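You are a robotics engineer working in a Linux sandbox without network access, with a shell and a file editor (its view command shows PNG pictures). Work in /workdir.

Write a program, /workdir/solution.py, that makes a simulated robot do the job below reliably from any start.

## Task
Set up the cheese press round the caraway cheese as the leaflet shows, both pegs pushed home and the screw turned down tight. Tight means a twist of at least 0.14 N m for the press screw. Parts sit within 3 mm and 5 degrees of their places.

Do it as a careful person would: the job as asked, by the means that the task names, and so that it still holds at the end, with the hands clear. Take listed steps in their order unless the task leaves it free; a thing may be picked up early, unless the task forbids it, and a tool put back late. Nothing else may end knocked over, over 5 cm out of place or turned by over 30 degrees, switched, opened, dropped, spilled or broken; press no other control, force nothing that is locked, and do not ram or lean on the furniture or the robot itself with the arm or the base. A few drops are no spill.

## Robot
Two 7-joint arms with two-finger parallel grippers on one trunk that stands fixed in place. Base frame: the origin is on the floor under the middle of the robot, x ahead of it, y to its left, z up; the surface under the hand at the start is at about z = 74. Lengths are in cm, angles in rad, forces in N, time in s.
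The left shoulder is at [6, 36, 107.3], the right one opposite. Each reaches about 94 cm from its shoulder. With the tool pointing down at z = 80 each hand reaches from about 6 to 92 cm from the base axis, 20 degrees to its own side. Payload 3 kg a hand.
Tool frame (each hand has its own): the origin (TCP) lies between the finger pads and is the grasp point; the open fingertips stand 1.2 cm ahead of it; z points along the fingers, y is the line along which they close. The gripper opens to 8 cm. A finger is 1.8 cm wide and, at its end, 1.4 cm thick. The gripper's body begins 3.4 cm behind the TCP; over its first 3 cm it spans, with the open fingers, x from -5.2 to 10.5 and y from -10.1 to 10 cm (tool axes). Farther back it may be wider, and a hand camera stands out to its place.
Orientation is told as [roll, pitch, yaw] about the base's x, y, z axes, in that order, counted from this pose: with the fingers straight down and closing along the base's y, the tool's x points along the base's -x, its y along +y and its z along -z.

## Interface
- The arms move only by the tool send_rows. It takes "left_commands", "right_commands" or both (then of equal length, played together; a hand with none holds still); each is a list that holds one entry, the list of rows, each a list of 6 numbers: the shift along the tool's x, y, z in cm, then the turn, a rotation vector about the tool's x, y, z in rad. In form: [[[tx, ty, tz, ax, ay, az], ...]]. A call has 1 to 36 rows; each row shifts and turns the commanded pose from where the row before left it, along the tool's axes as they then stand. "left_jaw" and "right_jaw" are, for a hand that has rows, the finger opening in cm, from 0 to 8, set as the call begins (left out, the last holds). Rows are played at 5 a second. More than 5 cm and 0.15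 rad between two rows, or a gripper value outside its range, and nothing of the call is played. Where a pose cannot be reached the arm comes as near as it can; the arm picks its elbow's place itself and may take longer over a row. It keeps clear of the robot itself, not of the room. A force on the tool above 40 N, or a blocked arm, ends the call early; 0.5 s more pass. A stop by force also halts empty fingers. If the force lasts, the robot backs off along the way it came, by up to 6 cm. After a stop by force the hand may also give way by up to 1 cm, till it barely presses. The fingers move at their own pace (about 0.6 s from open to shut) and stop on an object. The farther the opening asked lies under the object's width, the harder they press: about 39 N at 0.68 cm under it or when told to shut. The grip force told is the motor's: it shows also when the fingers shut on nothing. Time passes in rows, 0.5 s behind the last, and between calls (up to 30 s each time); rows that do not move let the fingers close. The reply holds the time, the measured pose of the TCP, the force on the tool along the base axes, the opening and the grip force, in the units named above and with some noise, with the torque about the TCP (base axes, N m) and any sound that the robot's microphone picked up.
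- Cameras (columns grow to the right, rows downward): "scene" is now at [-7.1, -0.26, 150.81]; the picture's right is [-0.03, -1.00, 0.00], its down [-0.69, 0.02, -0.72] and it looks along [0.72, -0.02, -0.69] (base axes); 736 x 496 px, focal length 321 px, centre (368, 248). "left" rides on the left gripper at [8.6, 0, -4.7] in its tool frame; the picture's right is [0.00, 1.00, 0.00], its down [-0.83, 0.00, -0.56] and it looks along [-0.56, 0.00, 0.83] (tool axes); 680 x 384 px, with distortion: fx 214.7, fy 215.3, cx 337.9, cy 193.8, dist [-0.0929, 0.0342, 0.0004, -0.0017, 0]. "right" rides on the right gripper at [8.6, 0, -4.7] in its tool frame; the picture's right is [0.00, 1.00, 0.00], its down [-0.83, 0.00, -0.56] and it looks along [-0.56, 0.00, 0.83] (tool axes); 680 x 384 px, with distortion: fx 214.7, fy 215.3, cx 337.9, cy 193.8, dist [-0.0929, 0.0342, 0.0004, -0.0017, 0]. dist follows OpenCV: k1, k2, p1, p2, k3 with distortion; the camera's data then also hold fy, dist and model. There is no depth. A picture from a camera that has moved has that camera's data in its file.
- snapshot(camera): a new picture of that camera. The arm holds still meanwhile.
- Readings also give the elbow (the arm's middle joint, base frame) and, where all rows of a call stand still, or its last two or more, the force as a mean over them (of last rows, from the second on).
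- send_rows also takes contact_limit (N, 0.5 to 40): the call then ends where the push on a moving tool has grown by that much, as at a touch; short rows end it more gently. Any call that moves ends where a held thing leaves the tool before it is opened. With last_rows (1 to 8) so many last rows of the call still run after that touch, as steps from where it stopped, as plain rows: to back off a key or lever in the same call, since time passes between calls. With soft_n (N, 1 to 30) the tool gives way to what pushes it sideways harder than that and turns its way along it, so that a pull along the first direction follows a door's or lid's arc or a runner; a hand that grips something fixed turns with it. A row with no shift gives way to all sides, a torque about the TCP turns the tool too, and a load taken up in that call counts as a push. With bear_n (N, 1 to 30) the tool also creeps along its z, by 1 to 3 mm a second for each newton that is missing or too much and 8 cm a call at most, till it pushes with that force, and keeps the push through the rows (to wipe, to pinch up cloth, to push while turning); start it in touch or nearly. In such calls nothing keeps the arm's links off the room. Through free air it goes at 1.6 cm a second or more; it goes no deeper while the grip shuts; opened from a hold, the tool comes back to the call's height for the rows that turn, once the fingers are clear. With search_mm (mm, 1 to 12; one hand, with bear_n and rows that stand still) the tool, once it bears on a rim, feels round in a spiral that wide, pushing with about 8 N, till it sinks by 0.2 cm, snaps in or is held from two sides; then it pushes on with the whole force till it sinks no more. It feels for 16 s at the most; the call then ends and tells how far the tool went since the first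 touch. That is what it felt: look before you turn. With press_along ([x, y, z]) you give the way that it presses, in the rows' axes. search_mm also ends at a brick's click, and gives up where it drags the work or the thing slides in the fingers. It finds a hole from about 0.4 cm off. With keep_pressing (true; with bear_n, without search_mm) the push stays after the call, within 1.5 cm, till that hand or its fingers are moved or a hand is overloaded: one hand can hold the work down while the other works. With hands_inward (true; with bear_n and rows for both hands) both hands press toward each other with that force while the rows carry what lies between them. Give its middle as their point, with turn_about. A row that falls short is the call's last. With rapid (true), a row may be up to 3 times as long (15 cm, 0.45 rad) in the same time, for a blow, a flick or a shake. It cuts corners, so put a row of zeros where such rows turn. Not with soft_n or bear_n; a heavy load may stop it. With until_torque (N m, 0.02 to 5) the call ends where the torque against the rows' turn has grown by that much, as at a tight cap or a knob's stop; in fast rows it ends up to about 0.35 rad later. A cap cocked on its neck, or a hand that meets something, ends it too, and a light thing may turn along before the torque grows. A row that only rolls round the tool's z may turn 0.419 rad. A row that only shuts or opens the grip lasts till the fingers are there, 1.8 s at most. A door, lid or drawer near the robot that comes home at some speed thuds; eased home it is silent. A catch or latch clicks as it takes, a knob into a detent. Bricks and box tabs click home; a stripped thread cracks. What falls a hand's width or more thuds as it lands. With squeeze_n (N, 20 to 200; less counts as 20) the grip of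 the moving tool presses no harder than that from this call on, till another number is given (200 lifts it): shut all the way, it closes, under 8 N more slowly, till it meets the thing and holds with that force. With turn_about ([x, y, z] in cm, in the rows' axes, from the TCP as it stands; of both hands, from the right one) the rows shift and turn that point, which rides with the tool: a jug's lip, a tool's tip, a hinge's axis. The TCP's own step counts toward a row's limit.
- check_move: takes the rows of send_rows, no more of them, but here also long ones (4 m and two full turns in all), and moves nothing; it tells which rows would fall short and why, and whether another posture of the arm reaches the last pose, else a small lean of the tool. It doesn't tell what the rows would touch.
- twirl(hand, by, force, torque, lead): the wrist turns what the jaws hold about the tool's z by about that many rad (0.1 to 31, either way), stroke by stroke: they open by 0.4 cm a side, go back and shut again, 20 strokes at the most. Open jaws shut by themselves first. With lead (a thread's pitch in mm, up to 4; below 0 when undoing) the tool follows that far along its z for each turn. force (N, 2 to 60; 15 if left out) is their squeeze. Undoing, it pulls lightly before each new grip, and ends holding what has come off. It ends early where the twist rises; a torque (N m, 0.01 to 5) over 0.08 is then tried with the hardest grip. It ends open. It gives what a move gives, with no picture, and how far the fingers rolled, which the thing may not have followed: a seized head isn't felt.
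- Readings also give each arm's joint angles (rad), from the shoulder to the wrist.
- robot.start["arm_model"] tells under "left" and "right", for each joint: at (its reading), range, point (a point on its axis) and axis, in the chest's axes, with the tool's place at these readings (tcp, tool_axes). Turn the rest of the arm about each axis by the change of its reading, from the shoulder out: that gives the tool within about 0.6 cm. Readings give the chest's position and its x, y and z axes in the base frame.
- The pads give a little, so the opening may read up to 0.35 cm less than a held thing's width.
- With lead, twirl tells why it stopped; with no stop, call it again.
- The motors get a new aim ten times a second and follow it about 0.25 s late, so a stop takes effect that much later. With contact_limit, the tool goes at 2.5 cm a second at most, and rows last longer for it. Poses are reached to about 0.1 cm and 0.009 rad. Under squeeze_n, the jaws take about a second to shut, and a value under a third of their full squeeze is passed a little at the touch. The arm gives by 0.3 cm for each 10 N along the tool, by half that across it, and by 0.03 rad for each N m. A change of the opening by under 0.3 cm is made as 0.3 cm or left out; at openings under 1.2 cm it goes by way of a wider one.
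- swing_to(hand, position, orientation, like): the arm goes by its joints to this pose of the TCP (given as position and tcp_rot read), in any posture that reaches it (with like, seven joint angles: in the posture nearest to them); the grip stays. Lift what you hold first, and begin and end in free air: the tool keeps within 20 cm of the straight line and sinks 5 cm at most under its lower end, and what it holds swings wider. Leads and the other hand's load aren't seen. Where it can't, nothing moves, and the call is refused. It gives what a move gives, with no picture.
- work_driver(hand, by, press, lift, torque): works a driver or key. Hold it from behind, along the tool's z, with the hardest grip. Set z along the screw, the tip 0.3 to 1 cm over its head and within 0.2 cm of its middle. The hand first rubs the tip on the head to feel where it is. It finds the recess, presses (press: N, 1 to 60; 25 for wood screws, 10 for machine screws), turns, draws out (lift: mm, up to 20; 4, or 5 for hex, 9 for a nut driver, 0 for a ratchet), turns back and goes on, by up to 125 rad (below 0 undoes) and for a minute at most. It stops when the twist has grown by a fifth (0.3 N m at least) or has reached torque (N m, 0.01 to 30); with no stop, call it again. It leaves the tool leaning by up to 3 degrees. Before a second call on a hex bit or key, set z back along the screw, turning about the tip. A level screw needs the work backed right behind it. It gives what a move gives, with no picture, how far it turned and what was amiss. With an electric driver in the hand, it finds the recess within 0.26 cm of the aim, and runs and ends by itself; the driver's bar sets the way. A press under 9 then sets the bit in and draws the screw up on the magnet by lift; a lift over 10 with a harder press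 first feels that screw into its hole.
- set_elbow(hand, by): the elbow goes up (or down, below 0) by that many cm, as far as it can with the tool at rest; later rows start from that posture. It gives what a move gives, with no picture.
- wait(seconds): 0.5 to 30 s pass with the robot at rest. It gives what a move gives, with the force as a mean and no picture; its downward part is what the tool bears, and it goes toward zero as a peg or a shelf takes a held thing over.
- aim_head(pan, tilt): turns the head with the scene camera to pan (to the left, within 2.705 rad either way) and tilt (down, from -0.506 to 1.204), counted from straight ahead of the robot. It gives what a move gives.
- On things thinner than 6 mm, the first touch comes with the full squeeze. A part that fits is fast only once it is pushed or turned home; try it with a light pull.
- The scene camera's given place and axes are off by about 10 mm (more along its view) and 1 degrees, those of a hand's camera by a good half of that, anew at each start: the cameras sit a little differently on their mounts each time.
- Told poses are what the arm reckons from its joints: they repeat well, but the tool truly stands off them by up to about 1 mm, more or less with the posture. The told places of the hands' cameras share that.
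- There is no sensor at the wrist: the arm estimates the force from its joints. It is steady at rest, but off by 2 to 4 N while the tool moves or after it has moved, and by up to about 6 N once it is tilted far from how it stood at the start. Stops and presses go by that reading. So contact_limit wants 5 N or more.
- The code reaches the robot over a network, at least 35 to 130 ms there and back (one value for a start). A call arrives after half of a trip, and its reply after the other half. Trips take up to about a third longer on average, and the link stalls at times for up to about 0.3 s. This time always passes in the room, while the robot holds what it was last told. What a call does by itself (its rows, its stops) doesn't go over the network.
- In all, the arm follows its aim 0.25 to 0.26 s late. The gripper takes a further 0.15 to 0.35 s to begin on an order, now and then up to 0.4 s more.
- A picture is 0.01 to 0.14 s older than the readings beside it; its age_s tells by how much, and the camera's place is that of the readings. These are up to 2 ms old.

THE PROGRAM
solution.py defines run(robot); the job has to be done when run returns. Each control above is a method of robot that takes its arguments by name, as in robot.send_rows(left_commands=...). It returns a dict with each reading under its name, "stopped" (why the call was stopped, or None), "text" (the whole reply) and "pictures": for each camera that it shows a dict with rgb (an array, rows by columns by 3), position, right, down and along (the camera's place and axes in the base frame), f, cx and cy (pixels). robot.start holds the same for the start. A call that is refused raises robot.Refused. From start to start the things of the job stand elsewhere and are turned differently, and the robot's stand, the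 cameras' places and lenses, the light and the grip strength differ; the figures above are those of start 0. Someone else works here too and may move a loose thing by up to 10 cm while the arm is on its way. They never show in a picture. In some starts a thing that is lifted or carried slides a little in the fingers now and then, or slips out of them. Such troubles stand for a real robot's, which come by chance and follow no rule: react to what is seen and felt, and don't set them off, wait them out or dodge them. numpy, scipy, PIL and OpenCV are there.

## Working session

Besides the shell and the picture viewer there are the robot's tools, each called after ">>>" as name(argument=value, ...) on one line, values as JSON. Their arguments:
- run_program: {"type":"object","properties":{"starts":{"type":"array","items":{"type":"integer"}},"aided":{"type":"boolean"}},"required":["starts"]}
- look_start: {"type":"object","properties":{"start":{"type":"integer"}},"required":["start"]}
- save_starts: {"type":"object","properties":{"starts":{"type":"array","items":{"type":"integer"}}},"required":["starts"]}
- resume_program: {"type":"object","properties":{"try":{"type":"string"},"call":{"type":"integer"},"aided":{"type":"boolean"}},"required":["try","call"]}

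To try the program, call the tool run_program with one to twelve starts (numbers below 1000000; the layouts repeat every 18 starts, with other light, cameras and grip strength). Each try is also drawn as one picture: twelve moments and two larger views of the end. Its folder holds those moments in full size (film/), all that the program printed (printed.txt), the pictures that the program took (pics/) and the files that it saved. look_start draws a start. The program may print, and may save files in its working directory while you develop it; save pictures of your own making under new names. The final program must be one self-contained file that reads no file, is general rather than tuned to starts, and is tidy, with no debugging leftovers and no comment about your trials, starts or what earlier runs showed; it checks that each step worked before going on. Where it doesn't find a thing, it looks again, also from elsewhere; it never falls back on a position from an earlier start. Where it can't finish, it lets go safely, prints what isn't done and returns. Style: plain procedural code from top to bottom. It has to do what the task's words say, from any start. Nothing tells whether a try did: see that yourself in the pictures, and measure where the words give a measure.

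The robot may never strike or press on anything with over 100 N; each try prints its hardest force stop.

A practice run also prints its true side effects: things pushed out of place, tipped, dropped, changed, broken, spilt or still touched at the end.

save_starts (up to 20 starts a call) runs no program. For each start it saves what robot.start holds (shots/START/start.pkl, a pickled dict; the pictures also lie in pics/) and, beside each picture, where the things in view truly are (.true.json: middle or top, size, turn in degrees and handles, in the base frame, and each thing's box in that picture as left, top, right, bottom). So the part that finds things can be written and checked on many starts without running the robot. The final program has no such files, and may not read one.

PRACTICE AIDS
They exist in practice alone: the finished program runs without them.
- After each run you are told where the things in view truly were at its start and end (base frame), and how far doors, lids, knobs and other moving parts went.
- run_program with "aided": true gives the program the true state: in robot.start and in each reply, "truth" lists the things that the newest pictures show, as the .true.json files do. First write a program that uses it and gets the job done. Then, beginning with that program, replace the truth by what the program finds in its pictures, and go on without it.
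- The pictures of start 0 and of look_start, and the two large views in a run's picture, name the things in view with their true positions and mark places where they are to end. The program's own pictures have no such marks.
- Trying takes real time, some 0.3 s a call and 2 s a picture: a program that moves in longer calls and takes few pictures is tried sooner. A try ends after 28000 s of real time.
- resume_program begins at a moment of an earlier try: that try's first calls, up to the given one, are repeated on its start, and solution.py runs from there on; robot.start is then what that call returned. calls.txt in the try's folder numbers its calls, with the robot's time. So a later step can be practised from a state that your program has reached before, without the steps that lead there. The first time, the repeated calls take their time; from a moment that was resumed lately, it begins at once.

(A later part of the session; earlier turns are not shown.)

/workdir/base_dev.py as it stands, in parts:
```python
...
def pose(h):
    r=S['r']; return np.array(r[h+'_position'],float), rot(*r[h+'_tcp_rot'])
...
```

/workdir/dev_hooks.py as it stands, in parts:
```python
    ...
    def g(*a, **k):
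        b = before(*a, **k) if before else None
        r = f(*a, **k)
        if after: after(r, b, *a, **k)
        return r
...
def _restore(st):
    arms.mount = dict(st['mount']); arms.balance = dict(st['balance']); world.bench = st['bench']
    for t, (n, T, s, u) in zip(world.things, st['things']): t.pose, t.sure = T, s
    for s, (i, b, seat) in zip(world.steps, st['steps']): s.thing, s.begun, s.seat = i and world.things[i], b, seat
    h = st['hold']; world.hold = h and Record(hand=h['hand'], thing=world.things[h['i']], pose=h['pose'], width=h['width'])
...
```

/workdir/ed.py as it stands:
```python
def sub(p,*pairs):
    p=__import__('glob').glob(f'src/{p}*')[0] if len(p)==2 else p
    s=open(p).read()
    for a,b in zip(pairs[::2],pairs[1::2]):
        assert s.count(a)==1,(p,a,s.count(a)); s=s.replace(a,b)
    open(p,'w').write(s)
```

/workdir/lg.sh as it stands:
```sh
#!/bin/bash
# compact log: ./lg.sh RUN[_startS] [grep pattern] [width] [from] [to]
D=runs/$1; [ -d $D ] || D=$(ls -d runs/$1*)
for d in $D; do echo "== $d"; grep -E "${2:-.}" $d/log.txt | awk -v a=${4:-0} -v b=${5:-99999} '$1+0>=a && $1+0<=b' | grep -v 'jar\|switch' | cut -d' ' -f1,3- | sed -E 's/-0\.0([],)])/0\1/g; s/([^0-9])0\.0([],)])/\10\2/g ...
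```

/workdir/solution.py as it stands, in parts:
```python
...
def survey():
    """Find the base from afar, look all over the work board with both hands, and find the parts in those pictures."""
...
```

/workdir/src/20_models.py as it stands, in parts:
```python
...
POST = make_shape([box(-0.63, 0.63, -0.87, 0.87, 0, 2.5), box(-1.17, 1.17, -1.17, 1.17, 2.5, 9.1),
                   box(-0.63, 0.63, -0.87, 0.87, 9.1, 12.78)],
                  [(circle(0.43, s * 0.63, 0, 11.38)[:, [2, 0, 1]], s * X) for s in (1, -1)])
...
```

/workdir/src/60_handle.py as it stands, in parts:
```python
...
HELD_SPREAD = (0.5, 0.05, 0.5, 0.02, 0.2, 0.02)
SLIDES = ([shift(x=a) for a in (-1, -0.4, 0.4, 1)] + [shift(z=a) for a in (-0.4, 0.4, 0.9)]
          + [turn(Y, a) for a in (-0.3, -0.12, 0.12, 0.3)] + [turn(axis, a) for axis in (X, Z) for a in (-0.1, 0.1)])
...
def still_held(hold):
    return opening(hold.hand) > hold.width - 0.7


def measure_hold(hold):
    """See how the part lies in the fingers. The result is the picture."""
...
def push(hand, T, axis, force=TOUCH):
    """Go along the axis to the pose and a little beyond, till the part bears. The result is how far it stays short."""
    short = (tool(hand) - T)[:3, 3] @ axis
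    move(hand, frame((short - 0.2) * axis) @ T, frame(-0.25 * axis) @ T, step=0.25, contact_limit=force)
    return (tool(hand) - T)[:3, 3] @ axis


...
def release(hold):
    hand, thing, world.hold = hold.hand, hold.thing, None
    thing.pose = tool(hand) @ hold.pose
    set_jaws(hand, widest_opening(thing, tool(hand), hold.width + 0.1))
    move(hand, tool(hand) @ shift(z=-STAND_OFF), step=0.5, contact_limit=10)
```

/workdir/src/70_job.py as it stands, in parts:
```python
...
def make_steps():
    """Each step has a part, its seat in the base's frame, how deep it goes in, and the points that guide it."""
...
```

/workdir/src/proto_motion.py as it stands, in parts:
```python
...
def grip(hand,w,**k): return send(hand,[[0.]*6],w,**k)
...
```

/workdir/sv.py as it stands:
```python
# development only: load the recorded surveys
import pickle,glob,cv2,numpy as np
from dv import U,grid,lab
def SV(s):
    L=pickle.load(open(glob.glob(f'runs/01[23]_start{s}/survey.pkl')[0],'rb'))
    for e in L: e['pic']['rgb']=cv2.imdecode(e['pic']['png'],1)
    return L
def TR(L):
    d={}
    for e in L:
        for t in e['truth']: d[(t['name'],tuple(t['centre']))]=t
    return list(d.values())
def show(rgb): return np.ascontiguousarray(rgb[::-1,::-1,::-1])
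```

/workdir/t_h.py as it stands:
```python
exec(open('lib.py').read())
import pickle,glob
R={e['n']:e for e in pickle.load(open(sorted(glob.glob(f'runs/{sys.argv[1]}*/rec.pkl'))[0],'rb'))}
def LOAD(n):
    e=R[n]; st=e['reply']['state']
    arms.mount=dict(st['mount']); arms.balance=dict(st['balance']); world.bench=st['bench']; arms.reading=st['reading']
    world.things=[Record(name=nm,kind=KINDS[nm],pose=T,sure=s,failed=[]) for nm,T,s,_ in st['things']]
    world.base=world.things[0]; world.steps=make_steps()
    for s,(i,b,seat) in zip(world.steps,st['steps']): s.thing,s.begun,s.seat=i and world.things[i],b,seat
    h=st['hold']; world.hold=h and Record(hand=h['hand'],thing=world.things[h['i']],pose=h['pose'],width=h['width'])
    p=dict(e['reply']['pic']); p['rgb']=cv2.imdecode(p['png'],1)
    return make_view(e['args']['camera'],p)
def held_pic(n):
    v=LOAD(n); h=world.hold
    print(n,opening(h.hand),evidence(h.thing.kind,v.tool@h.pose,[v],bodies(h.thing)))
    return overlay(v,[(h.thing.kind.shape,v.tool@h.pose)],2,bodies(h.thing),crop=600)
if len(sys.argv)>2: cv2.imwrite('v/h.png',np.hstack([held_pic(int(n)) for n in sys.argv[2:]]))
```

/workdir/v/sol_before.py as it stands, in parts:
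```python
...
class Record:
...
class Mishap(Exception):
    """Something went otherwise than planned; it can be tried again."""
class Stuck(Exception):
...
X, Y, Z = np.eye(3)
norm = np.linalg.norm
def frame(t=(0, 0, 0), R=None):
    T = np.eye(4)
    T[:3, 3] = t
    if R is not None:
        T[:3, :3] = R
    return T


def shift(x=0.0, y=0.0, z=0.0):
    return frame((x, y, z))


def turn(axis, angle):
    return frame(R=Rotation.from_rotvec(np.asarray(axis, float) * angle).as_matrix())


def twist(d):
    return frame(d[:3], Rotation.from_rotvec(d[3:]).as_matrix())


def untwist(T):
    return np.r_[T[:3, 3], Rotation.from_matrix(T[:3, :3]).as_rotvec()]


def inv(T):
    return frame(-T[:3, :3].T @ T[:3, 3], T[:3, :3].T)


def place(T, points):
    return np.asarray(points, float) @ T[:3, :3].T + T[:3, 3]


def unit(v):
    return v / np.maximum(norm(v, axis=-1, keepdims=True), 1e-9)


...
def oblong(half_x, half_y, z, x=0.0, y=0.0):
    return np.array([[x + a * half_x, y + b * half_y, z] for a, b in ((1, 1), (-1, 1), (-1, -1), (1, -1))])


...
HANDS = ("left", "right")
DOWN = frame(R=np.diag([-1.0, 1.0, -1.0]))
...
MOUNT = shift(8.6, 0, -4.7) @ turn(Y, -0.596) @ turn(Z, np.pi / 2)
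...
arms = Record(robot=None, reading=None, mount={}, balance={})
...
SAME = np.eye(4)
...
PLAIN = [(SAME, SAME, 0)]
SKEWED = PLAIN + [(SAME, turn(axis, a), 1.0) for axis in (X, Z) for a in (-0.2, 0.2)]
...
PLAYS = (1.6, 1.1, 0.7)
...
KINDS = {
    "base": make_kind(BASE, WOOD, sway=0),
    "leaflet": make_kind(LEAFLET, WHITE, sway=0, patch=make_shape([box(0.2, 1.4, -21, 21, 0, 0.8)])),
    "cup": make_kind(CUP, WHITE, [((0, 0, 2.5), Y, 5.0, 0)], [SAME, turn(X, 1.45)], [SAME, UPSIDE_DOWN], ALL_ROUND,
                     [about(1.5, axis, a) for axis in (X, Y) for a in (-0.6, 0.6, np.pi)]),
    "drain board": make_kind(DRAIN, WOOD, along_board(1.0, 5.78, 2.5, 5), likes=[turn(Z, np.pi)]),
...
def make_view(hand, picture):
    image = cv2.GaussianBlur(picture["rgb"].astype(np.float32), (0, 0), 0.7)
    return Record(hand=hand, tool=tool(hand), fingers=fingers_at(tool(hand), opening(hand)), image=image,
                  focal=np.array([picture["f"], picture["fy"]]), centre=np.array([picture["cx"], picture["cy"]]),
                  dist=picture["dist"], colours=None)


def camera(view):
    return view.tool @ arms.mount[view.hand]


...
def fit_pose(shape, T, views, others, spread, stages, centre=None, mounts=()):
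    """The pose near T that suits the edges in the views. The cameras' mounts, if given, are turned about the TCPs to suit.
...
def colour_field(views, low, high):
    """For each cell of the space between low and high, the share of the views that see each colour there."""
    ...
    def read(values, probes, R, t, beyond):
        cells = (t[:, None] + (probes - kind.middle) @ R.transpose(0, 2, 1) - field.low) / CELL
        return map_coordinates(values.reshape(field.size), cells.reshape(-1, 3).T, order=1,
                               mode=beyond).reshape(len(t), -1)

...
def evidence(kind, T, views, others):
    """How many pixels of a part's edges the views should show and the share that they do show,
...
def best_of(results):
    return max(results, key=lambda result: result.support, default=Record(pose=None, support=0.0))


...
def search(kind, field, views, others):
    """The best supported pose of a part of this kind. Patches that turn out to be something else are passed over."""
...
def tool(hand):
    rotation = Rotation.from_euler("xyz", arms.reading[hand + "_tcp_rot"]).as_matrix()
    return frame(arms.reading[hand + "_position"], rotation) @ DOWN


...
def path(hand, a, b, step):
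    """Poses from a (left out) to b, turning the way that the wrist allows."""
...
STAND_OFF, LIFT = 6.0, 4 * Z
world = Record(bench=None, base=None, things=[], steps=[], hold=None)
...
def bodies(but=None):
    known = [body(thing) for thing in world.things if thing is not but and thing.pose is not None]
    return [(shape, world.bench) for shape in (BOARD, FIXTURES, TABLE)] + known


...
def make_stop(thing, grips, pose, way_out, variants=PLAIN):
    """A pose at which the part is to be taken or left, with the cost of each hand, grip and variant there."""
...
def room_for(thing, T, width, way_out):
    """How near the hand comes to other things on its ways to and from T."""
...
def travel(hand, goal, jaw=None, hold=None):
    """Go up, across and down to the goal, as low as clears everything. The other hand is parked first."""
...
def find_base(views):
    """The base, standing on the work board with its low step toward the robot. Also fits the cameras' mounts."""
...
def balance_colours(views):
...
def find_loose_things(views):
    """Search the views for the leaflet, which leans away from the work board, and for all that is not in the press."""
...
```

```bash
cd /workdir && export OMP_NUM_THREADS=1 OPENBLAS_NUM_THREADS=1 && cat lib.py | head -30; cat > t_fin.py <<'E'
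# rebuild the world from the pictures of a run of the final build
exec(open('lib.py').read())
import json,glob,os
from PIL import Image
def FV(run,name,width=8.0):
    j=json.load(open(f'runs/{run}/pics/{name}.json')); hand=name.split('_')[1]
    R=np.c_[j['right'],j['down'],j['along']]; T=twist(untwist(frame(j['position'],Rotation.from_matrix(R).as_matrix())@inv(MOUNT)))
    arms.reading={hand+'_position':T[:3,3],hand+'_tcp_rot':Rotation.from_matrix((T@DOWN)[:3,:3]).as_euler('xyz'),hand+'_width':width}
    return make_view(hand,dict(j,rgb=np.array(Image.open(f'runs/{run}/pics/{name}.png').convert('RGB'))))
def REBUILD(run):
    f=f'v/state_{run}.pkl'
    world.things=[Record(name=n,kind=KINDS[n],pose=None,sure=False,failed=[]) for n in ("base","leaflet","pressing board","crossbar","drain board","cheese","post","post","cup","screw","peg","peg")]
    world.base,world.steps=world.things[0],make_steps(); arms.balance={h:1.0 for h in HANDS}
    if not os.path.exists(f):
        names=[os.path.basename(x)[:-4] for x in sorted(glob.glob(f'runs/{run}/pics/*t.png')) if '000_' not in x][:16]
        views=[FV(run,n) for n in names]
        assert find_base(views[:2]); assert find_base([v for v in views if norm(camera(v)[1,3]-world.bench[1,3])<20])
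        balance_colours(views); find_loose_things(views)
        pickle.dump((arms.mount,arms.balance,world.bench,[t.pose for t in world.things]),open(f,'wb'))
    arms.mount,arms.balance,world.bench,P=pickle.load(open(f,'rb'))
    for t,T in zip(world.things,P): t.pose,t.sure=T,True
E
cat > t_134.py <<'E'
exec(open('t_fin.py').read())
run='045_start134'; REBUILD(run)
print(world.bench[:3,3].round(2),[(t.name,place(t.pose,t.kind.middle).round(1).tolist()) for t in world.things[1:]])
post=max([t for t in world.things if t.name=='post'],key=lambda t:t.pose[1,3])
v=FV(run,'104_right',1.68); print(v.tool[:3,3])
snapshot=lambda h:v
hold=Record(hand='right',thing=post,pose=inv(shift(z=-4)@v.tool)@post.pose,width=1.68); b=hold.pose
t0=time.time(); measure_hold(hold); print(untwist(hold.pose@inv(b)).round(2),evidence(post.kind,v.tool@hold.pose,[v],bodies(post)).__dict__,time.time()-t0)
for a in np.arange(0,3.5,0.35):
    s=frame(-a*v.tool[2,:3])@b
    T=fit_pose(POST,v.tool@s,[v],bodies(post),HELD_SPREAD,[(6,4),(2,3),(0,2)],centre=inv(s))
    print(round(a,2),place(T,POST.middle).round(2),round(evidence(post.kind,T,[v],bodies(post)).edges,2))
E
python3 t_134.py
```

```text
# development only: load the program's sources
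import glob,time,sys
for _f in sorted(glob.glob('src/[0-9]*.py')): exec(compile(open(_f).read(),_f,'exec'))
from sv import *
def views_of(L):
    V=[]
    for e in L:
        arms.reading=e['reading']; V.append(make_view(e['hand'],e['pic']))
    return V
def true_base(L):
    b=[t for t in TR(L) if 'base' in t['name']][0]['centre']; return shift(b[0]+3.1,b[1],75.2)
def overlay(v,bodies,s=2,others=(),crop=None):
    im=U(np.ascontiguousarray(np.clip(v.image,0,255).astype(np.uint8)[:,:,::-1]),s); P=[]
    for i,(sh,T) in enumerate(bodies):
        m=match_edges(v,sh,T,[*bodies[:i],*bodies[i+1:],*others],0,1)
        if m:
            px=m.found-m.offset[:,None]*m.normals; P.append(px)
            for q in px: cv2.circle(im,tuple(np.round(((q+.5)*s-.5)*8).astype(int)),4,(255,255,0),-1,cv2.LINE_AA,3)
    if crop:
        c=project(v,place(inv(camera(v))@bodies[0][1],[bodies[0][0].middle]))[0]*s
        im=cv2.getRectSubPix(im,(crop,crop),(float(c[0]),float(c[1])))
    return np.ascontiguousarray(im[::-1,::-1])
[70.1   5.96 75.25] [('leaflet', [85.9, -0.3, 74.7]), ('pressing board', [78.6, 29.5, 76.7]), ('crossbar', [71.1, 29.5, 77.0]), ('drain board', [61.6, 29.5, 76.6]), ('cheese', [70.1, -13.1, 77.1]), ('post', [78.2, -10.5, 81.7]), ('post', [78.2, -17.0, 81.7]), ('cup', [74.2, -33.9, 75.8]), ('screw', [78.2, -24.1, 77.7]), ('peg', [60.6, -18.1, 76.8]), ('peg', [60.6, -11.1, 77.0])]
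[ 78.17457558 -10.67063571  90.67718318]
[ 0.23 -0.1   0.37 -0.    0.02 -0.01] {'seen': np.float64(602.2867411055666), 'bare': 1.0, 'edges': np.float64(0.5370674884437899), 'colour': np.float64(0.8962860494852065)} 0.883124589920044
0.0 [ 77.98 -10.64  85.65] 0.43
0.35 [ 77.99 -10.64  85.3 ] 0.52
0.7 [ 77.98 -10.64  85.1 ] 0.51
1.05 [ 78.   -10.65  84.8 ] 0.48
1.4 [ 78.09 -10.66  84.55] 0.5
1.75 [ 78.02 -10.65  84.15] 0.46
2.1 [ 77.87 -10.63  83.52] 0.68
2.45 [ 78.08 -10.66  83.25] 0.77
2.8 [ 78.07 -10.66  83.14] 0.65
3.15 [ 78.11 -10.66  82.99] 0.63
```

```bash
cd /workdir && export OMP_NUM_THREADS=1 OPENBLAS_NUM_THREADS=1 && python3 - <<'E'
from ed import sub
sub('60','''          + [turn(Y, a) for a in (-0.3, -0.12, 0.12, 0.3)] + [turn(axis, a) for axis in (X, Z) for a in (-0.1, 0.1)])
''','''          + [turn(Y, a) for a in (-0.3, -0.12, 0.12, 0.3)] + [turn(axis, a) for axis in (X, Z) for a in (-0.1, 0.1)])
SAGS, MOST_SLIDE = (1.3, 1.9, 2.5), 1.0
''','''    best = fitted(hold.pose)
    while (other := best_of([fitted(slide @ best.pose) for slide in SLIDES])).support > best.support + 0.04:
''','''    best, slides = fitted(hold.pose), SLIDES + [frame(-sag * Z @ view.tool[:3, :3]) for sag in SAGS]
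    while (other := best_of([fitted(slide @ best.pose) for slide in slides])).support > best.support + 0.04:
''')
sub('70','''    measure_hold(hold)
    travel(hold.hand, frame(carry.way_out)''','''    measure_hold(hold)
    if norm(place(hold.pose, carry.grip.pose[:3, 3])) > MOST_SLIDE:
        push(hold.hand, thing.pose @ inv(hold.pose), unit(way_up))
        release(hold)
        raise Mishap(f"the {thing.name} slid in the fingers and was put back")
    travel(hold.hand, frame(carry.way_out)''')
E
python3 t_134.py | sed -n 3p
cat > t_sag.py <<'E'
import sys; runs=sys.argv[1:]; sys.argv=['x',runs[0]]
exec(open('t_h.py').read())
n_all=0
for d in [d for r in runs for d in sorted(glob.glob(f'runs/{r}*/rec.pkl'))]:
    R={e['n']:e for e in pickle.load(open(d,'rb'))}; last=None
    for n,e in R.items():
        st=e['reply'].get('state')
        if not st or not st['hold'] or e['args']['camera']=='scene': continue
        if st['things'][st['hold']['i']][0]=='peg' and f' held' not in ''.join(l for l in open(d.replace('rec.pkl','log.txt')) if l.startswith(f'{n} ')): continue
        v=LOAD(n); h=world.hold; k=h.thing.kind; o=bodies(h.thing)
        if evidence(k,v.tool@h.pose,[v],o).seen<20 or not still_held(h): continue
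        def fitted(s):
            T=fit_pose(k.shape,v.tool@s,[v],o,HELD_SPREAD,[(6,4),(2,3),(0,2)],centre=inv(s)); ev=evidence(k,T,[v],o)
            return Record(pose=inv(v.tool)@T,support=ev.edges,seen=ev.seen)
        a=fitted(h.pose); b=best_of([fitted(frame(-s*Z@v.tool[:3,:3])@a.pose) for s in SAGS]); n_all+=1
        far=norm((b.pose@inv(a.pose))[:3,3])
        if b.support>a.support-0.03 and far>0.7: print(d[5:-8],n,h.thing.name,round(a.support,2),round(b.support,2),'seen',int(a.seen),int(b.seen),round(far,1),flush=True)
print(n_all)
E
(python3 t_sag.py 034 031 > v/sag1.txt 2>&1 & python3 t_sag.py 035 036 > v/sag2.txt 2>&1; wait); cat v/sag1.txt v/sag2.txt | cut -c1-200
```

```text
[ 0.96 -0.09  2.29 -0.   -0.   -0.01] {'seen': np.float64(569.8155850615544), 'bare': 0.9375, 'edges': np.float64(0.778487564856641), 'colour': np.float64(0.9866666666666666)} 1.0268936157226562
034_start59 43 cup 0.38 0.95 seen 215 235 1.2
034_start59 344 screw 0.49 0.56 seen 373 376 2.2
034_start65 294 screw 0.6 0.57 seen 376 393 2.2
031_start21 83 post 0.43 0.85 seen 570 589 1.5
031_start36 129 cheese 0.15 0.21 seen 133 89 1.3
031_start36 131 cheese 0.55 0.81 seen 173 118 1.3
308
036_start103 121 post 0.32 0.35 seen 544 529 2.0
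374
```

```bash
cd /workdir && export OMP_NUM_THREADS=1 OPENBLAS_NUM_THREADS=1 && cat > t_sag2.py <<'E'
import sys; sys.argv=['x','034']
exec(open('t_h.py').read())
S0=SAGS
for d,ns in (('034_start59',(43,344)),('034_start65',(294,)),('031_start21',(83,)),('031_start36',(129,131)),('036_start103',(121,))):
    R={e['n']:e for e in pickle.load(open(f'runs/{d}/rec.pkl','rb'))}
    for n in ns:
        o=[]
        for SAGS in ((),S0):
            v=LOAD(n); snapshot=lambda h:v; h=world.hold; b=h.pose
            try: measure_hold(h); o.append((round(evidence(h.thing.kind,v.tool@h.pose,[v],bodies(h.thing)).edges,2),untwist(h.pose@inv(b)).round(1).tolist(),place(v.tool@h.pose,h.thing.kind.shape.middle).round(1).tolist()))
            except Mishap as m: o.append(str(m))
        tr=[t['centre'] for t in R[n]['reply'].get('truth') or [] if h.thing.name in t['name'] and 'tilt' in t and 'base' not in t['name'] and 'leaf' not in t['name']]
        print(d,n,h.thing.name,'\n   ',o[0],'\n   ',o[1],tr)
E
python3 t_sag2.py | sed 's/np.float64//g'
```

```text
034_start59 43 cup 
    ((0.96), [0.4, 0.0, 1.2, -0.0, 0.1, 0.0], [74.8, -18.0, 79.5]) 
    ((0.96), [0.4, 0.0, 1.2, -0.0, 0.1, 0.0], [74.8, -18.0, 79.5]) [[74.9, -17.9, 79.3]]
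034_start59 344 screw 
    ((0.71), [0.1, -0.0, 0.5, -0.0, 0.1, -0.0], [75.3, 11.0, 91.6]) 
    ((0.71), [0.1, -0.0, 0.5, -0.0, 0.1, -0.0], [75.3, 11.0, 91.6]) [[75.1, 11.0, 91.6]]
034_start65 294 screw 
    ((0.6), [0.2, -0.0, -0.2, -0.0, -0.1, 0.0], [64.9, 10.9, 92.1]) 
    ((0.6), [0.2, -0.0, -0.2, -0.0, -0.1, 0.0], [64.9, 10.9, 92.1]) [[64.8, 10.9, 92.1]]
031_start21 83 post 
    ((0.85), [0.5, -0.0, 1.4, -0.0, 0.0, -0.0], [73.0, -5.5, 84.3]) 
    ((0.85), [0.6, 0.0, 1.4, -0.0, 0.0, -0.0], [73.0, -5.5, 84.3]) [[73.0, -5.5, 84.3], [73.0, -12.0, 81.7]]
031_start36 129 cheese 
    ((0.42), [0.9, -0.0, 0.4, 0.0, -0.1, -0.0], [65.0, -0.0, 84.3]) 
    ((0.42), [0.9, -0.0, 0.4, 0.0, -0.1, -0.0], [65.0, -0.0, 84.3]) [[65.0, 0.7, 84.3]]
031_start36 131 cheese 
    ((0.94), [-1.0, 0.0, 0.2, -0.0, 0.1, -0.0], [65.0, 1.8, 83.4]) 
    ((0.94), [-1.0, 0.0, 0.2, -0.0, 0.1, -0.0], [65.0, 1.8, 83.4]) [[65.0, 1.6, 83.9]]
036_start103 121 post 
    ((0.55), [-0.1, -0.0, 0.3, 0.0, -0.4, -0.0], [80.1, -12.0, 85.9]) 
    ((0.55), [-0.1, -0.0, 0.3, 0.0, -0.4, -0.0], [80.1, -12.0, 85.9]) [[70.1, 19.0, 84.3], [78.0, -12.0, 81.7]]
```

```bash
cd /workdir && cat mk.sh; cat rp.py | head -20
```

```text
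#!/bin/bash
# ./mk.sh | ./mk.sh final | ./mk.sh resume RUN SNAPSHOT [python run after the restore]
cd /workdir
if [ "$1" = final ]; then cat src/[0-9]*.py > solution.py; else cat src/[0-9]*.py dev_hooks.py > solution.py; fi
if [ "$1" = resume ]; then python - "$2" "$3" "$4" >> solution.py <<'P'
import sys,pickle,glob,base64
R={e['n']:e for e in pickle.load(open(sorted(glob.glob(f'runs/{sys.argv[1]}*/rec.pkl'))[0],'rb'))}
st=dict(R[int(sys.argv[2])]['reply']['state']); st.pop('reading')
print(f"import base64\ndef survey():\n    _N[0]={int(sys.argv[2])}; _restore(pickle.loads(base64.b64decode({base64.b64encode(pickle.dumps(st))!r})))\n    exec({sys.argv[3]!r}, globals())")
P
fi
python -m py_compile solution.py && wc -l solution.py
# development only: load a run's record and restore the program's state at a snapshot
exec(open('lib.py').read())
def REC(run):
    d=sorted(glob.glob(f'runs/{run}*/rec.pkl'))[0]; return {e['n']:e for e in pickle.load(open(d,'rb'))}
def restore(e):
    st=e['reply']['state']; arms.mount=dict(st['mount']); arms.balance=dict(st['balance']); world.bench=st['bench']; arms.reading=st['reading']
    world.things=[Record(name=n,kind=KINDS[n],pose=T,sure=s,used=u,failed=[]) for n,T,s,u in st['things']]
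    world.base=world.things[0]; world.fitted=[world.things[i] for i in st['fitted']]
    h=st['hold']; world.hold=h and Record(hand=h['hand'],thing=world.things[h['i']],pose=h['pose'],width=h['width'])
def VIEW(e):
    arms.reading=e['reply']['state']['reading']; p=dict(e['reply']['pic']); p['rgb']=cv2.imdecode(p['png'],1); return make_view(e['args']['camera'],p)
def snaps(R,a=0,b=1e9): return [n for n,e in R.items() if e['control']=='snapshot' and a<=n<=b]
def r2(v,n=2): return np.round(np.asarray(v,float),n).tolist()
def assign(steps):
    for st in steps:
        c=[t for t in world.fitted if t.name==st.name and norm(place(inv(world.base.pose)@t.pose,t.kind.shape.middle)-place(st.seat,t.kind.shape.middle))<5]
        st.thing=c[0] if c else None
    return [st for st in steps if st.thing]
```

```bash
cd /workdir && export OMP_NUM_THREADS=1 OPENBLAS_NUM_THREADS=1 && cat > mk134.py <<'E'
import sys,base64,os
exec(open('t_fin.py').read()); REBUILD('045_start134')
by=lambda n:max([t for t in world.things if t.name==n],key=lambda t:t.pose[1,3])
ix=lambda t:[x is t for x in world.things].index(True)
for s in world.steps[:2]: s.thing=by(s.name); s.begun=True; s.thing.pose=world.bench@s.seat
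world.steps[2].thing=by('post')
st=dict(mount=arms.mount,balance=arms.balance,bench=world.bench,things=[(t.name,t.pose,t.sure,None) for t in world.things],steps=[(s.thing and ix(s.thing),s.begun,s.seat) for s in world.steps],hold=None)
os.system('./mk.sh')
open('solution.py','a').write(f"import base64\ndef survey():\n    _N[0]={int(sys.argv[1])}; _restore(pickle.loads(base64.b64decode({base64.b64encode(pickle.dumps(st))!r})))\n    exec({sys.argv[2]!r}, globals())\n")
E
python3 mk134.py 84 "
s=world.steps[2]; post=s.thing; T0=shift(z=-4)@tool('right')
hold=world.hold=Record(hand='right',thing=post,pose=inv(T0)@post.pose,width=1.68); before=hold.pose
measure_hold(hold); print(norm(place(hold.pose, inv(before)[:3,3])))
push('right', post.pose@inv(hold.pose), Z); release(hold); print(TRUE('post')); post.sure=False; post.failed.append(inv(before)); recover(); complete(s); complete(world.steps[3])
print(TRUE('cup','drain','post','base')); raise SystemExit"
```

```text
1644 solution.py
```

>>> resume_program(try="045_start134", call=84, aided=true)

```text
start 134: the program ran to its end; ended at 254 s after 53 calls; force stops 0; side effects: none; picture: runs/048_start134/film.png
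truly, at the start (base frame, cm): whey cup middle [74.1, -33.8, 75.5], turned -73.0 degrees; drain board middle [61.4, 29.5, 76.6], turned -90.0 degrees; press post middle [78.0, -10.5, 81.7], turned -90.0 degrees; press post middle [78.0, -17.0, 81.7], turned -90.0 degrees; caraway cheese middle [70.0, -13.0, 76.9], turned -90.0 degrees; pressing board middle [78.5, 29.5, 76.6], turned -90.0 degrees; press crossbar middle [71.0, 29.5, 76.9], turned -90.0 degrees; press peg middle [60.5, -11.0, 76.8], turned -90.0 degrees; press peg middle [60.5, -18.0, 76.8], turned -90.0 degrees; press screw middle [78.0, -24.0, 77.8], turned 0.0 degrees; cheese press base middle [66.9, 6.0, 78.2], turned -90.0 degrees; dark work board middle [69.0, 6.0, 75.9], turned -90.0 degrees
truly, at the end (base frame, cm): whey cup middle [63.4, 6.1, 78.3], turned -132.0 degrees; drain board middle [68.9, 6.1, 81.0], turned -90.0 degrees; press post middle [70.0, 14.0, 84.3], turned -89.0 degrees; press post middle [70.0, -2.0, 84.3], turned -89.0 degrees; caraway cheese middle [70.0, -13.0, 76.9], turned -90.0 degrees; pressing board middle [78.5, 29.5, 76.6], turned -90.0 degrees; press crossbar middle [71.0, 29.5, 76.9], turned -90.0 degrees; press peg middle [60.5, -11.0, 76.8], turned -90.0 degrees; press peg middle [60.5, -18.0, 76.8], turned -90.0 degrees; press screw middle [78.0, -24.0, 77.8], turned 0.0 degrees; cheese press base middle [66.9, 6.0, 78.2], turned -90.0 degrees; dark work board middle [69.0, 6.0, 75.9], turned -90.0 degrees; cheese press leaflet middle [94.6, -3.0, 87.3], turned -89.0 degrees
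2.626981126423138
post[8.0,-23.0,6.5]-90/0 post[8.0,-16.4,6.5]-91/0
cup[-6.6,0.1,3.1]-132/0 boar[-1.1,0.1,5.8]-90/0 post[0.0,-8.0,9.1]-89/0 post[0.0,8.0,9.1]-89/0 base[-3.1,0.0,3.0]-90/0
```

```bash
cd /workdir && export OMP_NUM_THREADS=1 OPENBLAS_NUM_THREADS=1 && cat > t_134b.py <<'E'
exec(open('t_fin.py').read())
run='045_start134'; REBUILD(run)
by=lambda n:max([t for t in world.things if t.name==n],key=lambda t:t.pose[1,3])
for s in world.steps[:2]: s.thing=by(s.name); s.begun=True; s.thing.pose=world.bench@s.seat
post=by('post'); post.pose=None
if not os.path.exists('v/p134.pkl'):
    views=[FV(run,n+'_left') for n in ('116','118','121','123','127','129','131','137')]
    pt=np.array([84,18,76.]); field=colour_field(views,(*pt[:2]-20,74),(*pt[:2]+20,94))
    r=search(post.kind,field,views,bodies()); print(r.support); pickle.dump(r.pose,open('v/p134.pkl','wb'))
post.pose=pickle.load(open('v/p134.pkl','rb'))
print(place(post.pose,[[0,0,0],[0,0,12.78],POST.middle]).round(1),post.pose[:3,:3].round(2)); L=by('leaflet'); print(place(L.pose,oblong(10,21,0,10)).round(1))
grips=post.kind.grips
for name,var in (('plain',PLAIN),('skew',SKEWED),('skew.1',[(SAME,turn(X,a),0) for a in (-0.1,0.1)]),('skew.3',[(SAME,turn(X,a),0) for a in (-0.3,0.3)])):
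    st=make_stop(post,grips,post.pose,LIFT,var); ok=np.argwhere(np.isfinite(st.cost))
    rooms=[(room_for(post,st.tools[g,v],grips[g].width+PLAYS[-1],LIFT),h,g,v) for h,g,v in ok]
    print(name,len(ok),[(round(float(r),2),int(h),st.tools[g,v][:3,3].round(1).tolist(),st.tools[g,v][:3,2].round(2).tolist()) for r,h,g,v in sorted(rooms)[::-1][:3]])
E
python3 t_134b.py
```

```text
0.7644162306554068
[[81.6 12.4 77.2]
 [86.5 24.  75.1]
 [84.1 18.2 76.1]] [[-0.86  0.33  0.38]
 [ 0.42  0.03  0.91]
 [ 0.29  0.94 -0.16]]
[[104.7  21.1  74.3]
 [ 84.7  20.7  74.3]
 [ 85.6 -21.3  74.3]
 [105.6 -20.9  74.3]]
plain 0 []
skew 0 []
skew.1 0 []
skew.3 66 [(-5.05, 0, [84.6, 19.0, 76.7], [0.25, 0.41, -0.88]), (-5.05, 0, [84.6, 19.0, 76.7], [0.25, 0.41, -0.88]), (-5.05, 0, [84.6, 19.0, 76.7], [0.25, 0.41, -0.88])]
```

```bash
cd /workdir; ./mk.sh final; cat > t_end.py <<'E'
import sys,glob,pickle,numpy as np
for f in [f for d in sys.argv[1:] for f in sorted(glob.glob(f'runs/{d}*/rec.pkl'))]:
    R=pickle.load(open(f,'rb')); S=[e for e in R if e['control']=='snapshot']; B=np.round(S[-1]['reply']['state']['bench'][:2,3])
    hand=[e for e in R if 'until_torque' in e['args']][-1]; hand='l' if 'left_commands' in hand['args'] else 'r'
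    def row(e):
        T=e['reply'].get('truth') or []; g=lambda n:sorted([t for t in T if n in t['name'] and 'tilt' in t],key=lambda t:-t['centre'][1])
        o=''
        for t,G in zip(g('crossbar')+g('peg')+g('pressing'),[(0,0),(-.5,8),(-.5,-8),(0,0)]):
            d=np.array(t['centre'][:2])-B-G; o+=f" {d[0]:+.1f},{d[1]:+.1f}/{(t['yaw']+180)%180-90:+.0f}".replace('0.','.')
        return o
    n0=[e['n'] for e in R if 'until_torque' in e['args']][-1]; after=[e for e in S if e['n']>n0]
    print(f[5:-8].replace('start',''),B.astype(int),hand,row(after[1]),' ->',row(S[-1]))
E
python3 t_end.py 034 035 036
```

```text
1569 solution.py
034_54 [65  1] l  +.0,+.0/+0 +.0,+.1/-2 -.1,+.1/-2 +.1,+.0/+0  ->  +.0,+.0/-1 +.1,+.0/-3 +.0,+.0/-1 +.1,+.0/+0
034_58 [75 11] l  -.1,-.1/-1 +.1,-.1/+1 -.1,-.1/-3 +.1,-.1/+0  ->  +.0,+.0/-1 +.2,+.0/+1 -.1,+.0/-2 +.0,-.1/-1
034_59 [75 11] l  +.0,+.0/+1 -.3,+.0/+1 +.1,-.1/+1 +.0,-.1/+0  ->  +.0,-.1/-1 -.1,-.1/+0 -.1,-.1/-3 +.0,-.1/-2
034_60 [75  1] l  -.1,-.1/-1 -.1,-.1/-1 -.2,-.1/-3 +.0,+.0/-1  ->  +.0,-.1/-1 +.1,-.1/-1 -.1,-.1/-2 +.0,-.1/-1
034_63 [70  6] l  -.1,+.0/-1 -.5,+.0/-1 -.1,+.0/+0 +.1,+.1/-1  ->  +.0,+.0/-1 +.2,+.0/+0 -.1,+.0/-1 +.1,+.1/-1
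034_65 [65 11] l  +.0,+.0/-1 -.2,-.2/+4 -.4,-.2/+1 +.0,+.0/+0  ->  +.1,-.1/-1 +.1,-.2/+3 +.0,-.2/+1 +.1,+.0/-1
034_66 [65  1] l  -.1,+.0/+0 -.3,+.0/+2 -.7,+.0/+1 +.0,+.0/+0  ->  +.0,+.1/-1 +.0,+.0/+0 -.1,+.0/-3 +.0,+.0/-1
034_71 [65 11] l  +.1,-.1/-1 +.1,+.0/-2 -.2,+.0/-2 +.1,+.0/-1  ->  +.1,-.1/-1 +.1,+.0/-3 +.0,+.0/-2 +.1,+.0/-1
035_73 [70  1] l  +.0,+.0/-1 +.0,-.1/+1 -.1,-.1/+0 +.0,-.1/-1  ->  +.0,-.1/-1 +.1,-.1/+0 -.1,-.2/-1 +.0,-.1/-1
035_74 [70 11] l  +.0,-.1/+0 -.2,-.1/+3 -.2,-.1/+1 +.0,-.1/+0  ->  -.1,-.2/-1 +.0,-.2/+0 -.1,-.2/-1 +.0,-.1/+0
035_75 [65 11] l  +.0,-.1/-1 +.0,-.2/+0 -.2,-.1/-2 +.0,-.1/+0  ->  +.1,-.1/-1 +.1,-.1/+0 +.0,+.0/+0 +.1,-.1/-1
035_79 [65 16] l  -.1,+.0/-1 -.1,-.1/+3 -.7,+.0/-3 +.0,+.1/+0  ->  +.0,+.0/-1 +.1,-.1/+3 +.0,+.0/-1 +.1,+.1/-1
035_80 [70  6] l  -.1,-.1/-1 +.0,-.1/+1 -.3,+.0/-4 +.0,+.0/-1  ->  +.0,-.1/-1 +.1,-.1/+1 -.1,-.1/-3 +.0,+.0/+0
035_82 [75  1] l  +.0,+.0/-1 -.3,+.0/-2 -.2,+.0/-3 +.0,+.0/-1  ->  +.0,+.0/-1 +.1,+.0/-1 -.1,+.0/-3 -.1,+.0/-1
035_85 [70 11] l  -.1,+.0/-1 +.0,-.1/+0 -.4,-.1/+0 +.1,+.0/+0  ->  +.0,+.0/-1 +.1,+.0/-1 -.1,+.0/-1 +.0,+.0/-1
035_86 [65  1] l  -.1,+.0/+0 +.0,-.1/+1 +.0,-.1/+0 +.0,+.0/-1  ->  +.0,-.1/-1 +.1,-.1/+1 -.2,-.1/-1 +.0,+.0/-2
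036_101 [65 11] l  +.0,+.0/-1 +.1,-.1/-1 -.1,+.0/-3 +.0,+.0/+0  ->  +.0,-.1/-1 +.2,-.1/+0 -.1,+.0/-1 +.0,-.1/-1
036_102 [65  1] l  +.1,+.0/-1 -.1,+.0/+1 -.1,+.0/-3 +.0,+.0/+0  ->  +.1,+.0/-1 +.0,+.0/+0 +.0,-.1/-3 +.1,+.0/-1
036_103 [70 11] l  +.1,-.1/-1 +.1,-.1/+0 -.3,-.2/+3 +.1,+.0/+0  ->  +.0,-.1/-1 +.2,-.1/-1 -.1,-.1/+1 +.0,+.0/-1
036_104 [65  1] l  +.0,+.0/+0 +.1,+.0/+0 +.0,-.1/+0 +.1,+.1/+0  ->  +.0,+.0/-1 +.2,+.0/+0 +.0,-.1/+0 +.1,+.1/+0
036_105 [75  6] l  +.0,+.0/+0 -.1,+.0/+0 +.0,+.0/+1 -.1,+.0/+0  ->  +.0,+.0/-1 +.2,+.0/-2 -.2,+.0/-2 +.0,+.0/-2
036_106 [70  6] l  -.1,+.0/-1 -.8,+.1/-2 -.1,-.1/-1 +.0,+.0/+0  ->  +.0,-.1/-1 +.1,+.0/-1 -.2,-.1/-1 +.0,+.0/-1
036_107 [65 11] l  +.0,+.0/+0 -.1,-.1/+3 -.7,-.2/+3 +.0,+.0/-1  ->  +.0,+.0/-1 +.1,-.1/+2 -.1,-.1/-1 +.0,+.0/-2
036_111 [65 11] l  -.1,+.0/+0 -.1,-.1/+0 -.1,-.1/-2 +.0,-.1/-1  ->  +.0,+.0/-1 +.2,+.0/-1 -.1,+.0/-2 +.0,-.1/-1
```

```bash
cd /workdir && ./lg.sh 036_start105 'wind|inspect|leave' 150 | tail -6; python3 - <<'E'
import pickle,numpy as np
for run in ('036_start105','036_start111'):
    R=pickle.load(open(f'runs/{run}/rec.pkl','rb'))
    n0=[e['n'] for e in R if e['control']=='send_rows' and abs(np.array(e['args'].get('left_commands',[[[0]*6]])[0])[:,5].sum()+0.08)<1e-6]
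    print(run,n0,[e['n'] for e in R if e['control']=='snapshot'][-9:])
    for e in R:
        if n0[-1]-4<=e['n']<=n0[-1]+2: r=e['reply']; print('  ',e['n'],r['left_tcp_rot'],r['left_wrist_torque'],r['left_width'])
E
grep wind runs/036_start111/log.txt
```

```text
470 inspect cup[.09,.11,.0] dra[.05,.08,.02] pos[.05,.06,.01] pos[.1,.01,.0] che[.14,.09,.01] cro[.04,.05,.01] peg[.01,-.12,.03] peg[.07,.21,.01] scr[
476 leave .497
478 wind left 1 .15 .5
484 inspect peg[.03,.02,.0] peg[.03,.05,.01] scr[.02,.01,.01]
520 leave -.003
528 inspect cup[.1,.1,.0] dra[.03,.1,.01] pos[.04,.04,.01] pos[.11,.01,.01] che[.12,.08,.01] cro[.04,.04,.01] peg[.02,-.15,.02] peg[.07,.13,.01] scr[.
036_start105 [460, 519] [470, 472, 480, 482, 484, 486, 524, 526, 528]
   515 [0.007, -0.007, -1.641] [0.23, -0.21, 0.43] 1.35
   516 [0.01, -0.005, -1.66] [0.28, 0.0, 0.33] 1.35
   517 [0.007, -0.005, -1.677] [0.29, -0.03, 0.45] 1.35
   518 [0.005, -0.005, -1.691] [0.33, -0.01, 0.57] 1.35
   519 [0.008, -0.003, -1.635] [0.08, -0.1, 0.14] 1.32
   520 [0.004, -0.004, -1.634] [0.02, -0.12, 0.23] 1.32
   521 [0.005, -0.004, -1.632] [0.08, -0.08, 0.11] 6.2
036_start111 [419] [371, 373, 378, 380, 382, 384, 424, 426, 428]
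   415 [0.004, -0.009, -1.599] [-0.08, -0.08, 0.36] 1.41
   416 [0.005, -0.009, -1.618] [-0.03, 0.06, 0.38] 1.41
   417 [0.007, -0.007, -1.641] [0.12, -0.07, 0.38] 1.43
   418 [0.007, -0.007, -1.66] [0.22, -0.08, 0.44] 1.43
   419 [0.005, -0.007, -1.599] [0.15, -0.07, -0.29] 1.41
   420 [0.001, -0.005, -1.597] [0.16, -0.11, -0.19] 1.41
   421 [0.002, -0.005, -1.594] [0.22, -0.06, -0.31] 6.23
365 735s  wind left 13 -0.15 0.5
```

```bash
cd /workdir && ./mk.sh resume 036_start111 382 "
FRAME_GIVE=0.10; s=world.steps[-1]; s.angle_left=0.5
print(nip_up(s,'left',-0.15), s.angle_left); print(TRUE('post','crossbar','peg','screw','pressing','caraway')); raise SystemExit"
```

```text
1648 solution.py
```

>>> resume_program(try="036_start111", call=382, aided=true)

```text
start 111: the program ran to its end; ended at 809 s after 39 calls; force stops 0; side effects: none; picture: runs/049_start111/film.png
truly, at the start (base frame, cm): whey cup middle [65.0, -18.0, 76.7], turned -90.0 degrees; drain board middle [56.4, 34.5, 76.6], turned -90.0 degrees; press post middle [73.0, -5.5, 81.7], turned -90.0 degrees; press post middle [73.0, -12.0, 81.7], turned -90.0 degrees; caraway cheese middle [65.0, -8.0, 76.9], turned -90.0 degrees; pressing board middle [73.5, 34.5, 76.6], turned -90.0 degrees; press crossbar middle [66.0, 34.5, 76.9], turned -90.0 degrees; press peg middle [55.5, -6.0, 76.8], turned -90.0 degrees; press peg middle [55.5, -13.0, 76.8], turned -90.0 degrees; press screw middle [75.0, -24.5, 76.4], turned -3.0 degrees; cheese press base middle [61.9, 11.0, 78.2], turned -90.0 degrees; dark work board middle [64.0, 11.0, 75.9], turned -90.0 degrees; cheese press leaflet middle [90.4, 4.7, 87.3], turned -90.0 degrees; work kitchen light switch middle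 [90.1, 61.0, 110.0], turned to 14.0 degrees (shut 0.0, open 14.0)
truly, at the end (base frame, cm): whey cup middle [58.4, 11.0, 78.3], turned -132.0 degrees; drain board middle [64.0, 11.0, 81.0], turned -90.0 degrees; press post middle [65.0, 19.0, 84.3], turned -90.0 degrees; press post middle [64.9, 3.0, 84.3], turned -90.0 degrees; caraway cheese middle [65.0, 10.9, 83.3], turned -90.0 degrees; pressing board middle [65.0, 10.9, 85.6], turned -91.0 degrees; press crossbar middle [65.0, 11.0, 87.9], turned -91.0 degrees; press peg middle [64.5, 18.9, 89.2], turned -91.0 degrees; press peg middle [64.4, 3.0, 89.2], turned -91.0 degrees; press screw middle [65.0, 11.0, 88.8], turned 91.0 degrees; cheese press base middle [61.9, 11.0, 78.2], turned -90.0 degrees; dark work board middle [64.0, 11.0, 75.9], turned -90.0 degrees; cheese press leaflet middle [90.4, 4.7, 87.3], turned -90.0 degrees
truly, parts that move: work kitchen light switch turns from 0 (shut) to 14 (open) degrees: 14 at the start, 14 to 14 on the way, 14 at the end; hall light switch turns from 0 (shut) to 14 (open) degrees: 14 at the start, 14 to 14 on the way, 14 at the end
screw: turned down with a twist of 0.57 N m
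True 0.0
post[-0.1,-8.0,9.1]-90/0 post[0.0,8.0,9.1]-90/0 cros[0.0,0.0,12.7]-91/0 peg[-0.6,-8.0,14.0]-91/90 peg[-0.5,7.9,14.0]-91/90 scre[0.0,0.0,13.6]91/0 boar[0.0,-0.1,10.4]-91/0 chee[0.0,-0.1,8.1]-90/0
```

```bash
cd /workdir && ./mk.sh resume 036_start105 484 "
FRAME_GIVE=0.10; s=world.steps[-1]; s.angle_left=0.5
print(nip_up(s,'left',0.15)); print(TRUE('post','crossbar','peg','screw'))
aim=over_screw(s,'left',1); take_handle('left',aim@handle_pose(s,'left',1),1.0); o=[]
for i in range(14):
    roll('left',0.02,0.01); o.append(round(wrist_twist('left')-0.15,2))
    if o[-1]>0.6: break
print(o); print(TRUE('crossbar','screw')); roll('left',-0.1,0.01); bear('left',-0.5); set_jaws('left',6.2); raise SystemExit"
```

```text
1648 solution.py
```

>>> resume_program(try="036_start105", call=484, aided=true)

```text
start 105: the program ran to its end; ended at 987 s after 56 calls; force stops 0; side effects: none; picture: runs/050_start105/film.png
truly, at the start (base frame, cm): whey cup middle [75.0, -23.0, 76.7], turned -90.0 degrees; drain board middle [66.4, 29.5, 76.6], turned -90.0 degrees; press post middle [83.0, -10.5, 81.7], turned -90.0 degrees; press post middle [83.0, -17.0, 81.7], turned -90.0 degrees; caraway cheese middle [75.0, -13.0, 76.9], turned -90.0 degrees; pressing board middle [83.5, 29.5, 76.6], turned -90.0 degrees; press crossbar middle [76.0, 29.5, 76.9], turned -90.0 degrees; press peg middle [65.5, -11.0, 76.8], turned -90.0 degrees; press peg middle [65.5, -18.0, 76.8], turned -90.0 degrees; press screw middle [81.0, -31.7, 75.3], turned -65.0 degrees; cheese press base middle [71.9, 6.0, 78.2], turned -90.0 degrees; dark work board middle [74.0, 6.0, 75.9], turned -90.0 degrees
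truly, at the end (base frame, cm): whey cup middle [68.4, 6.1, 78.3], turned -112.0 degrees; drain board middle [74.0, 6.0, 81.0], turned -90.0 degrees; press post middle [75.1, 14.0, 84.3], turned -91.0 degrees; press post middle [74.9, -2.0, 84.3], turned -90.0 degrees; caraway cheese middle [75.1, 5.8, 83.3], turned -90.0 degrees; pressing board middle [75.0, 6.0, 85.6], turned -92.0 degrees; press crossbar middle [75.0, 6.0, 87.9], turned -92.0 degrees; press peg middle [74.6, 14.1, 89.2], turned -91.0 degrees; press peg middle [74.4, -2.0, 89.2], turned -91.0 degrees; press screw middle [75.0, 6.0, 88.8], turned 87.0 degrees; cheese press base middle [71.9, 6.0, 78.2], turned -90.0 degrees; dark work board middle [74.0, 6.0, 75.9], turned -90.0 degrees; cheese press leaflet middle [101.1, -6.0, 87.3], turned -90.0 degrees
truly, parts that move: work kitchen light switch turns from 0 (shut) to 14 (open) degrees: 14 at the start, 14 to 14 on the way, 14 at the end; hall light switch turns from 0 (shut) to 14 (open) degrees: 14 at the start, 14 to 14 on the way, 14 at the end
screw: turned down with a twist of 0.70 N m
True
post[-0.1,-8.0,9.1]-90/0 post[0.1,8.0,9.1]-90/0 cros[0.0,0.0,12.7]-91/0 peg[-0.6,-8.0,14.0]-91/90 peg[-0.4,8.1,14.0]-91/90 scre[0.0,0.0,13.6]87/0
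[0.33, 0.34, 0.56, 0.65]
cros[0.0,0.0,12.8]-94/0 scre[0.0,0.0,13.7]84/0
```

```bash
cd /workdir && python3 - <<'E'
from ed import sub
sub('80','0.55, 0.27, 0.95, 0.08','0.55, 0.27, 0.95, 0.1')
import glob,pickle,numpy as np
D={}
for f in [f for d in ('034','035','036') for f in sorted(glob.glob(f'runs/{d}*/rec.pkl'))]:
    R=pickle.load(open(f,'rb')); S=[e for e in R if e['control']=='snapshot']; B=np.round(S[-1]['reply']['state']['bench'][:2,3])
    for n,G in (('caraway',(0,0)),('cup',(-6.72,0)),('drain',(-1,0)),('pressing',(0,0))):
        t=[t for e in S[-3:] for t in e['reply']['truth'] if n in t['name']][-1]; D.setdefault(n,[]).append(np.array(t['centre'][:2])-B-G)
for n,d in D.items(): d=np.array(d); print(n,d.mean(0).round(2),d.std(0).round(2),np.linalg.norm(d,axis=1).max().round(2))
E
```

```text
caraway [ 0.05 -0.05] [0.06 0.08] 0.22
cup [0.06 0.03] [0.06 0.05] 0.16
drain [-0.  0.] [0.06 0.05] 0.14
pressing [ 0.03 -0.02] [0.05 0.06] 0.14
```

```bash
cd /workdir && ./mk.sh final && awk 'length>125{print FNR": "length}' solution.py; grep -n "open(\|truth\|pickle\|base64" solution.py; cp solution.py v/final_2.py; md5sum solution.py; diff v/final_1.py v/final_2.py
```

```text
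1569 solution.py
3b17c5dd78260b65ce576b5d4aa6d772  solution.py
1055a1056
> SAGS, MOST_SLIDE = (1.3, 1.9, 2.5), 1.0
1110,1111c1111,1112
<     best = fitted(hold.pose)
<     while (other := best_of([fitted(slide @ best.pose) for slide in SLIDES])).support > best.support + 0.04:
---
>     best, slides = fitted(hold.pose), SLIDES + [frame(-sag * Z @ view.tool[:3, :3]) for sag in SAGS]
>     while (other := best_of([fitted(slide @ best.pose) for slide in slides])).support > best.support + 0.04:
1351a1353,1356
>     if norm(place(hold.pose, carry.grip.pose[:3, 3])) > MOST_SLIDE:
>         push(hold.hand, thing.pose @ inv(hold.pose), unit(way_up))
>         release(hold)
>         raise Mishap(f"the {thing.name} slid in the fingers and was put back")
1415c1420
< TIGHT_TWIST, STEEP_RISE, MOST_TWIST, FRAME_GIVE = 0.55, 0.27, 0.95, 0.08
---
> TIGHT_TWIST, STEEP_RISE, MOST_TWIST, FRAME_GIVE = 0.55, 0.27, 0.95, 0.1
```

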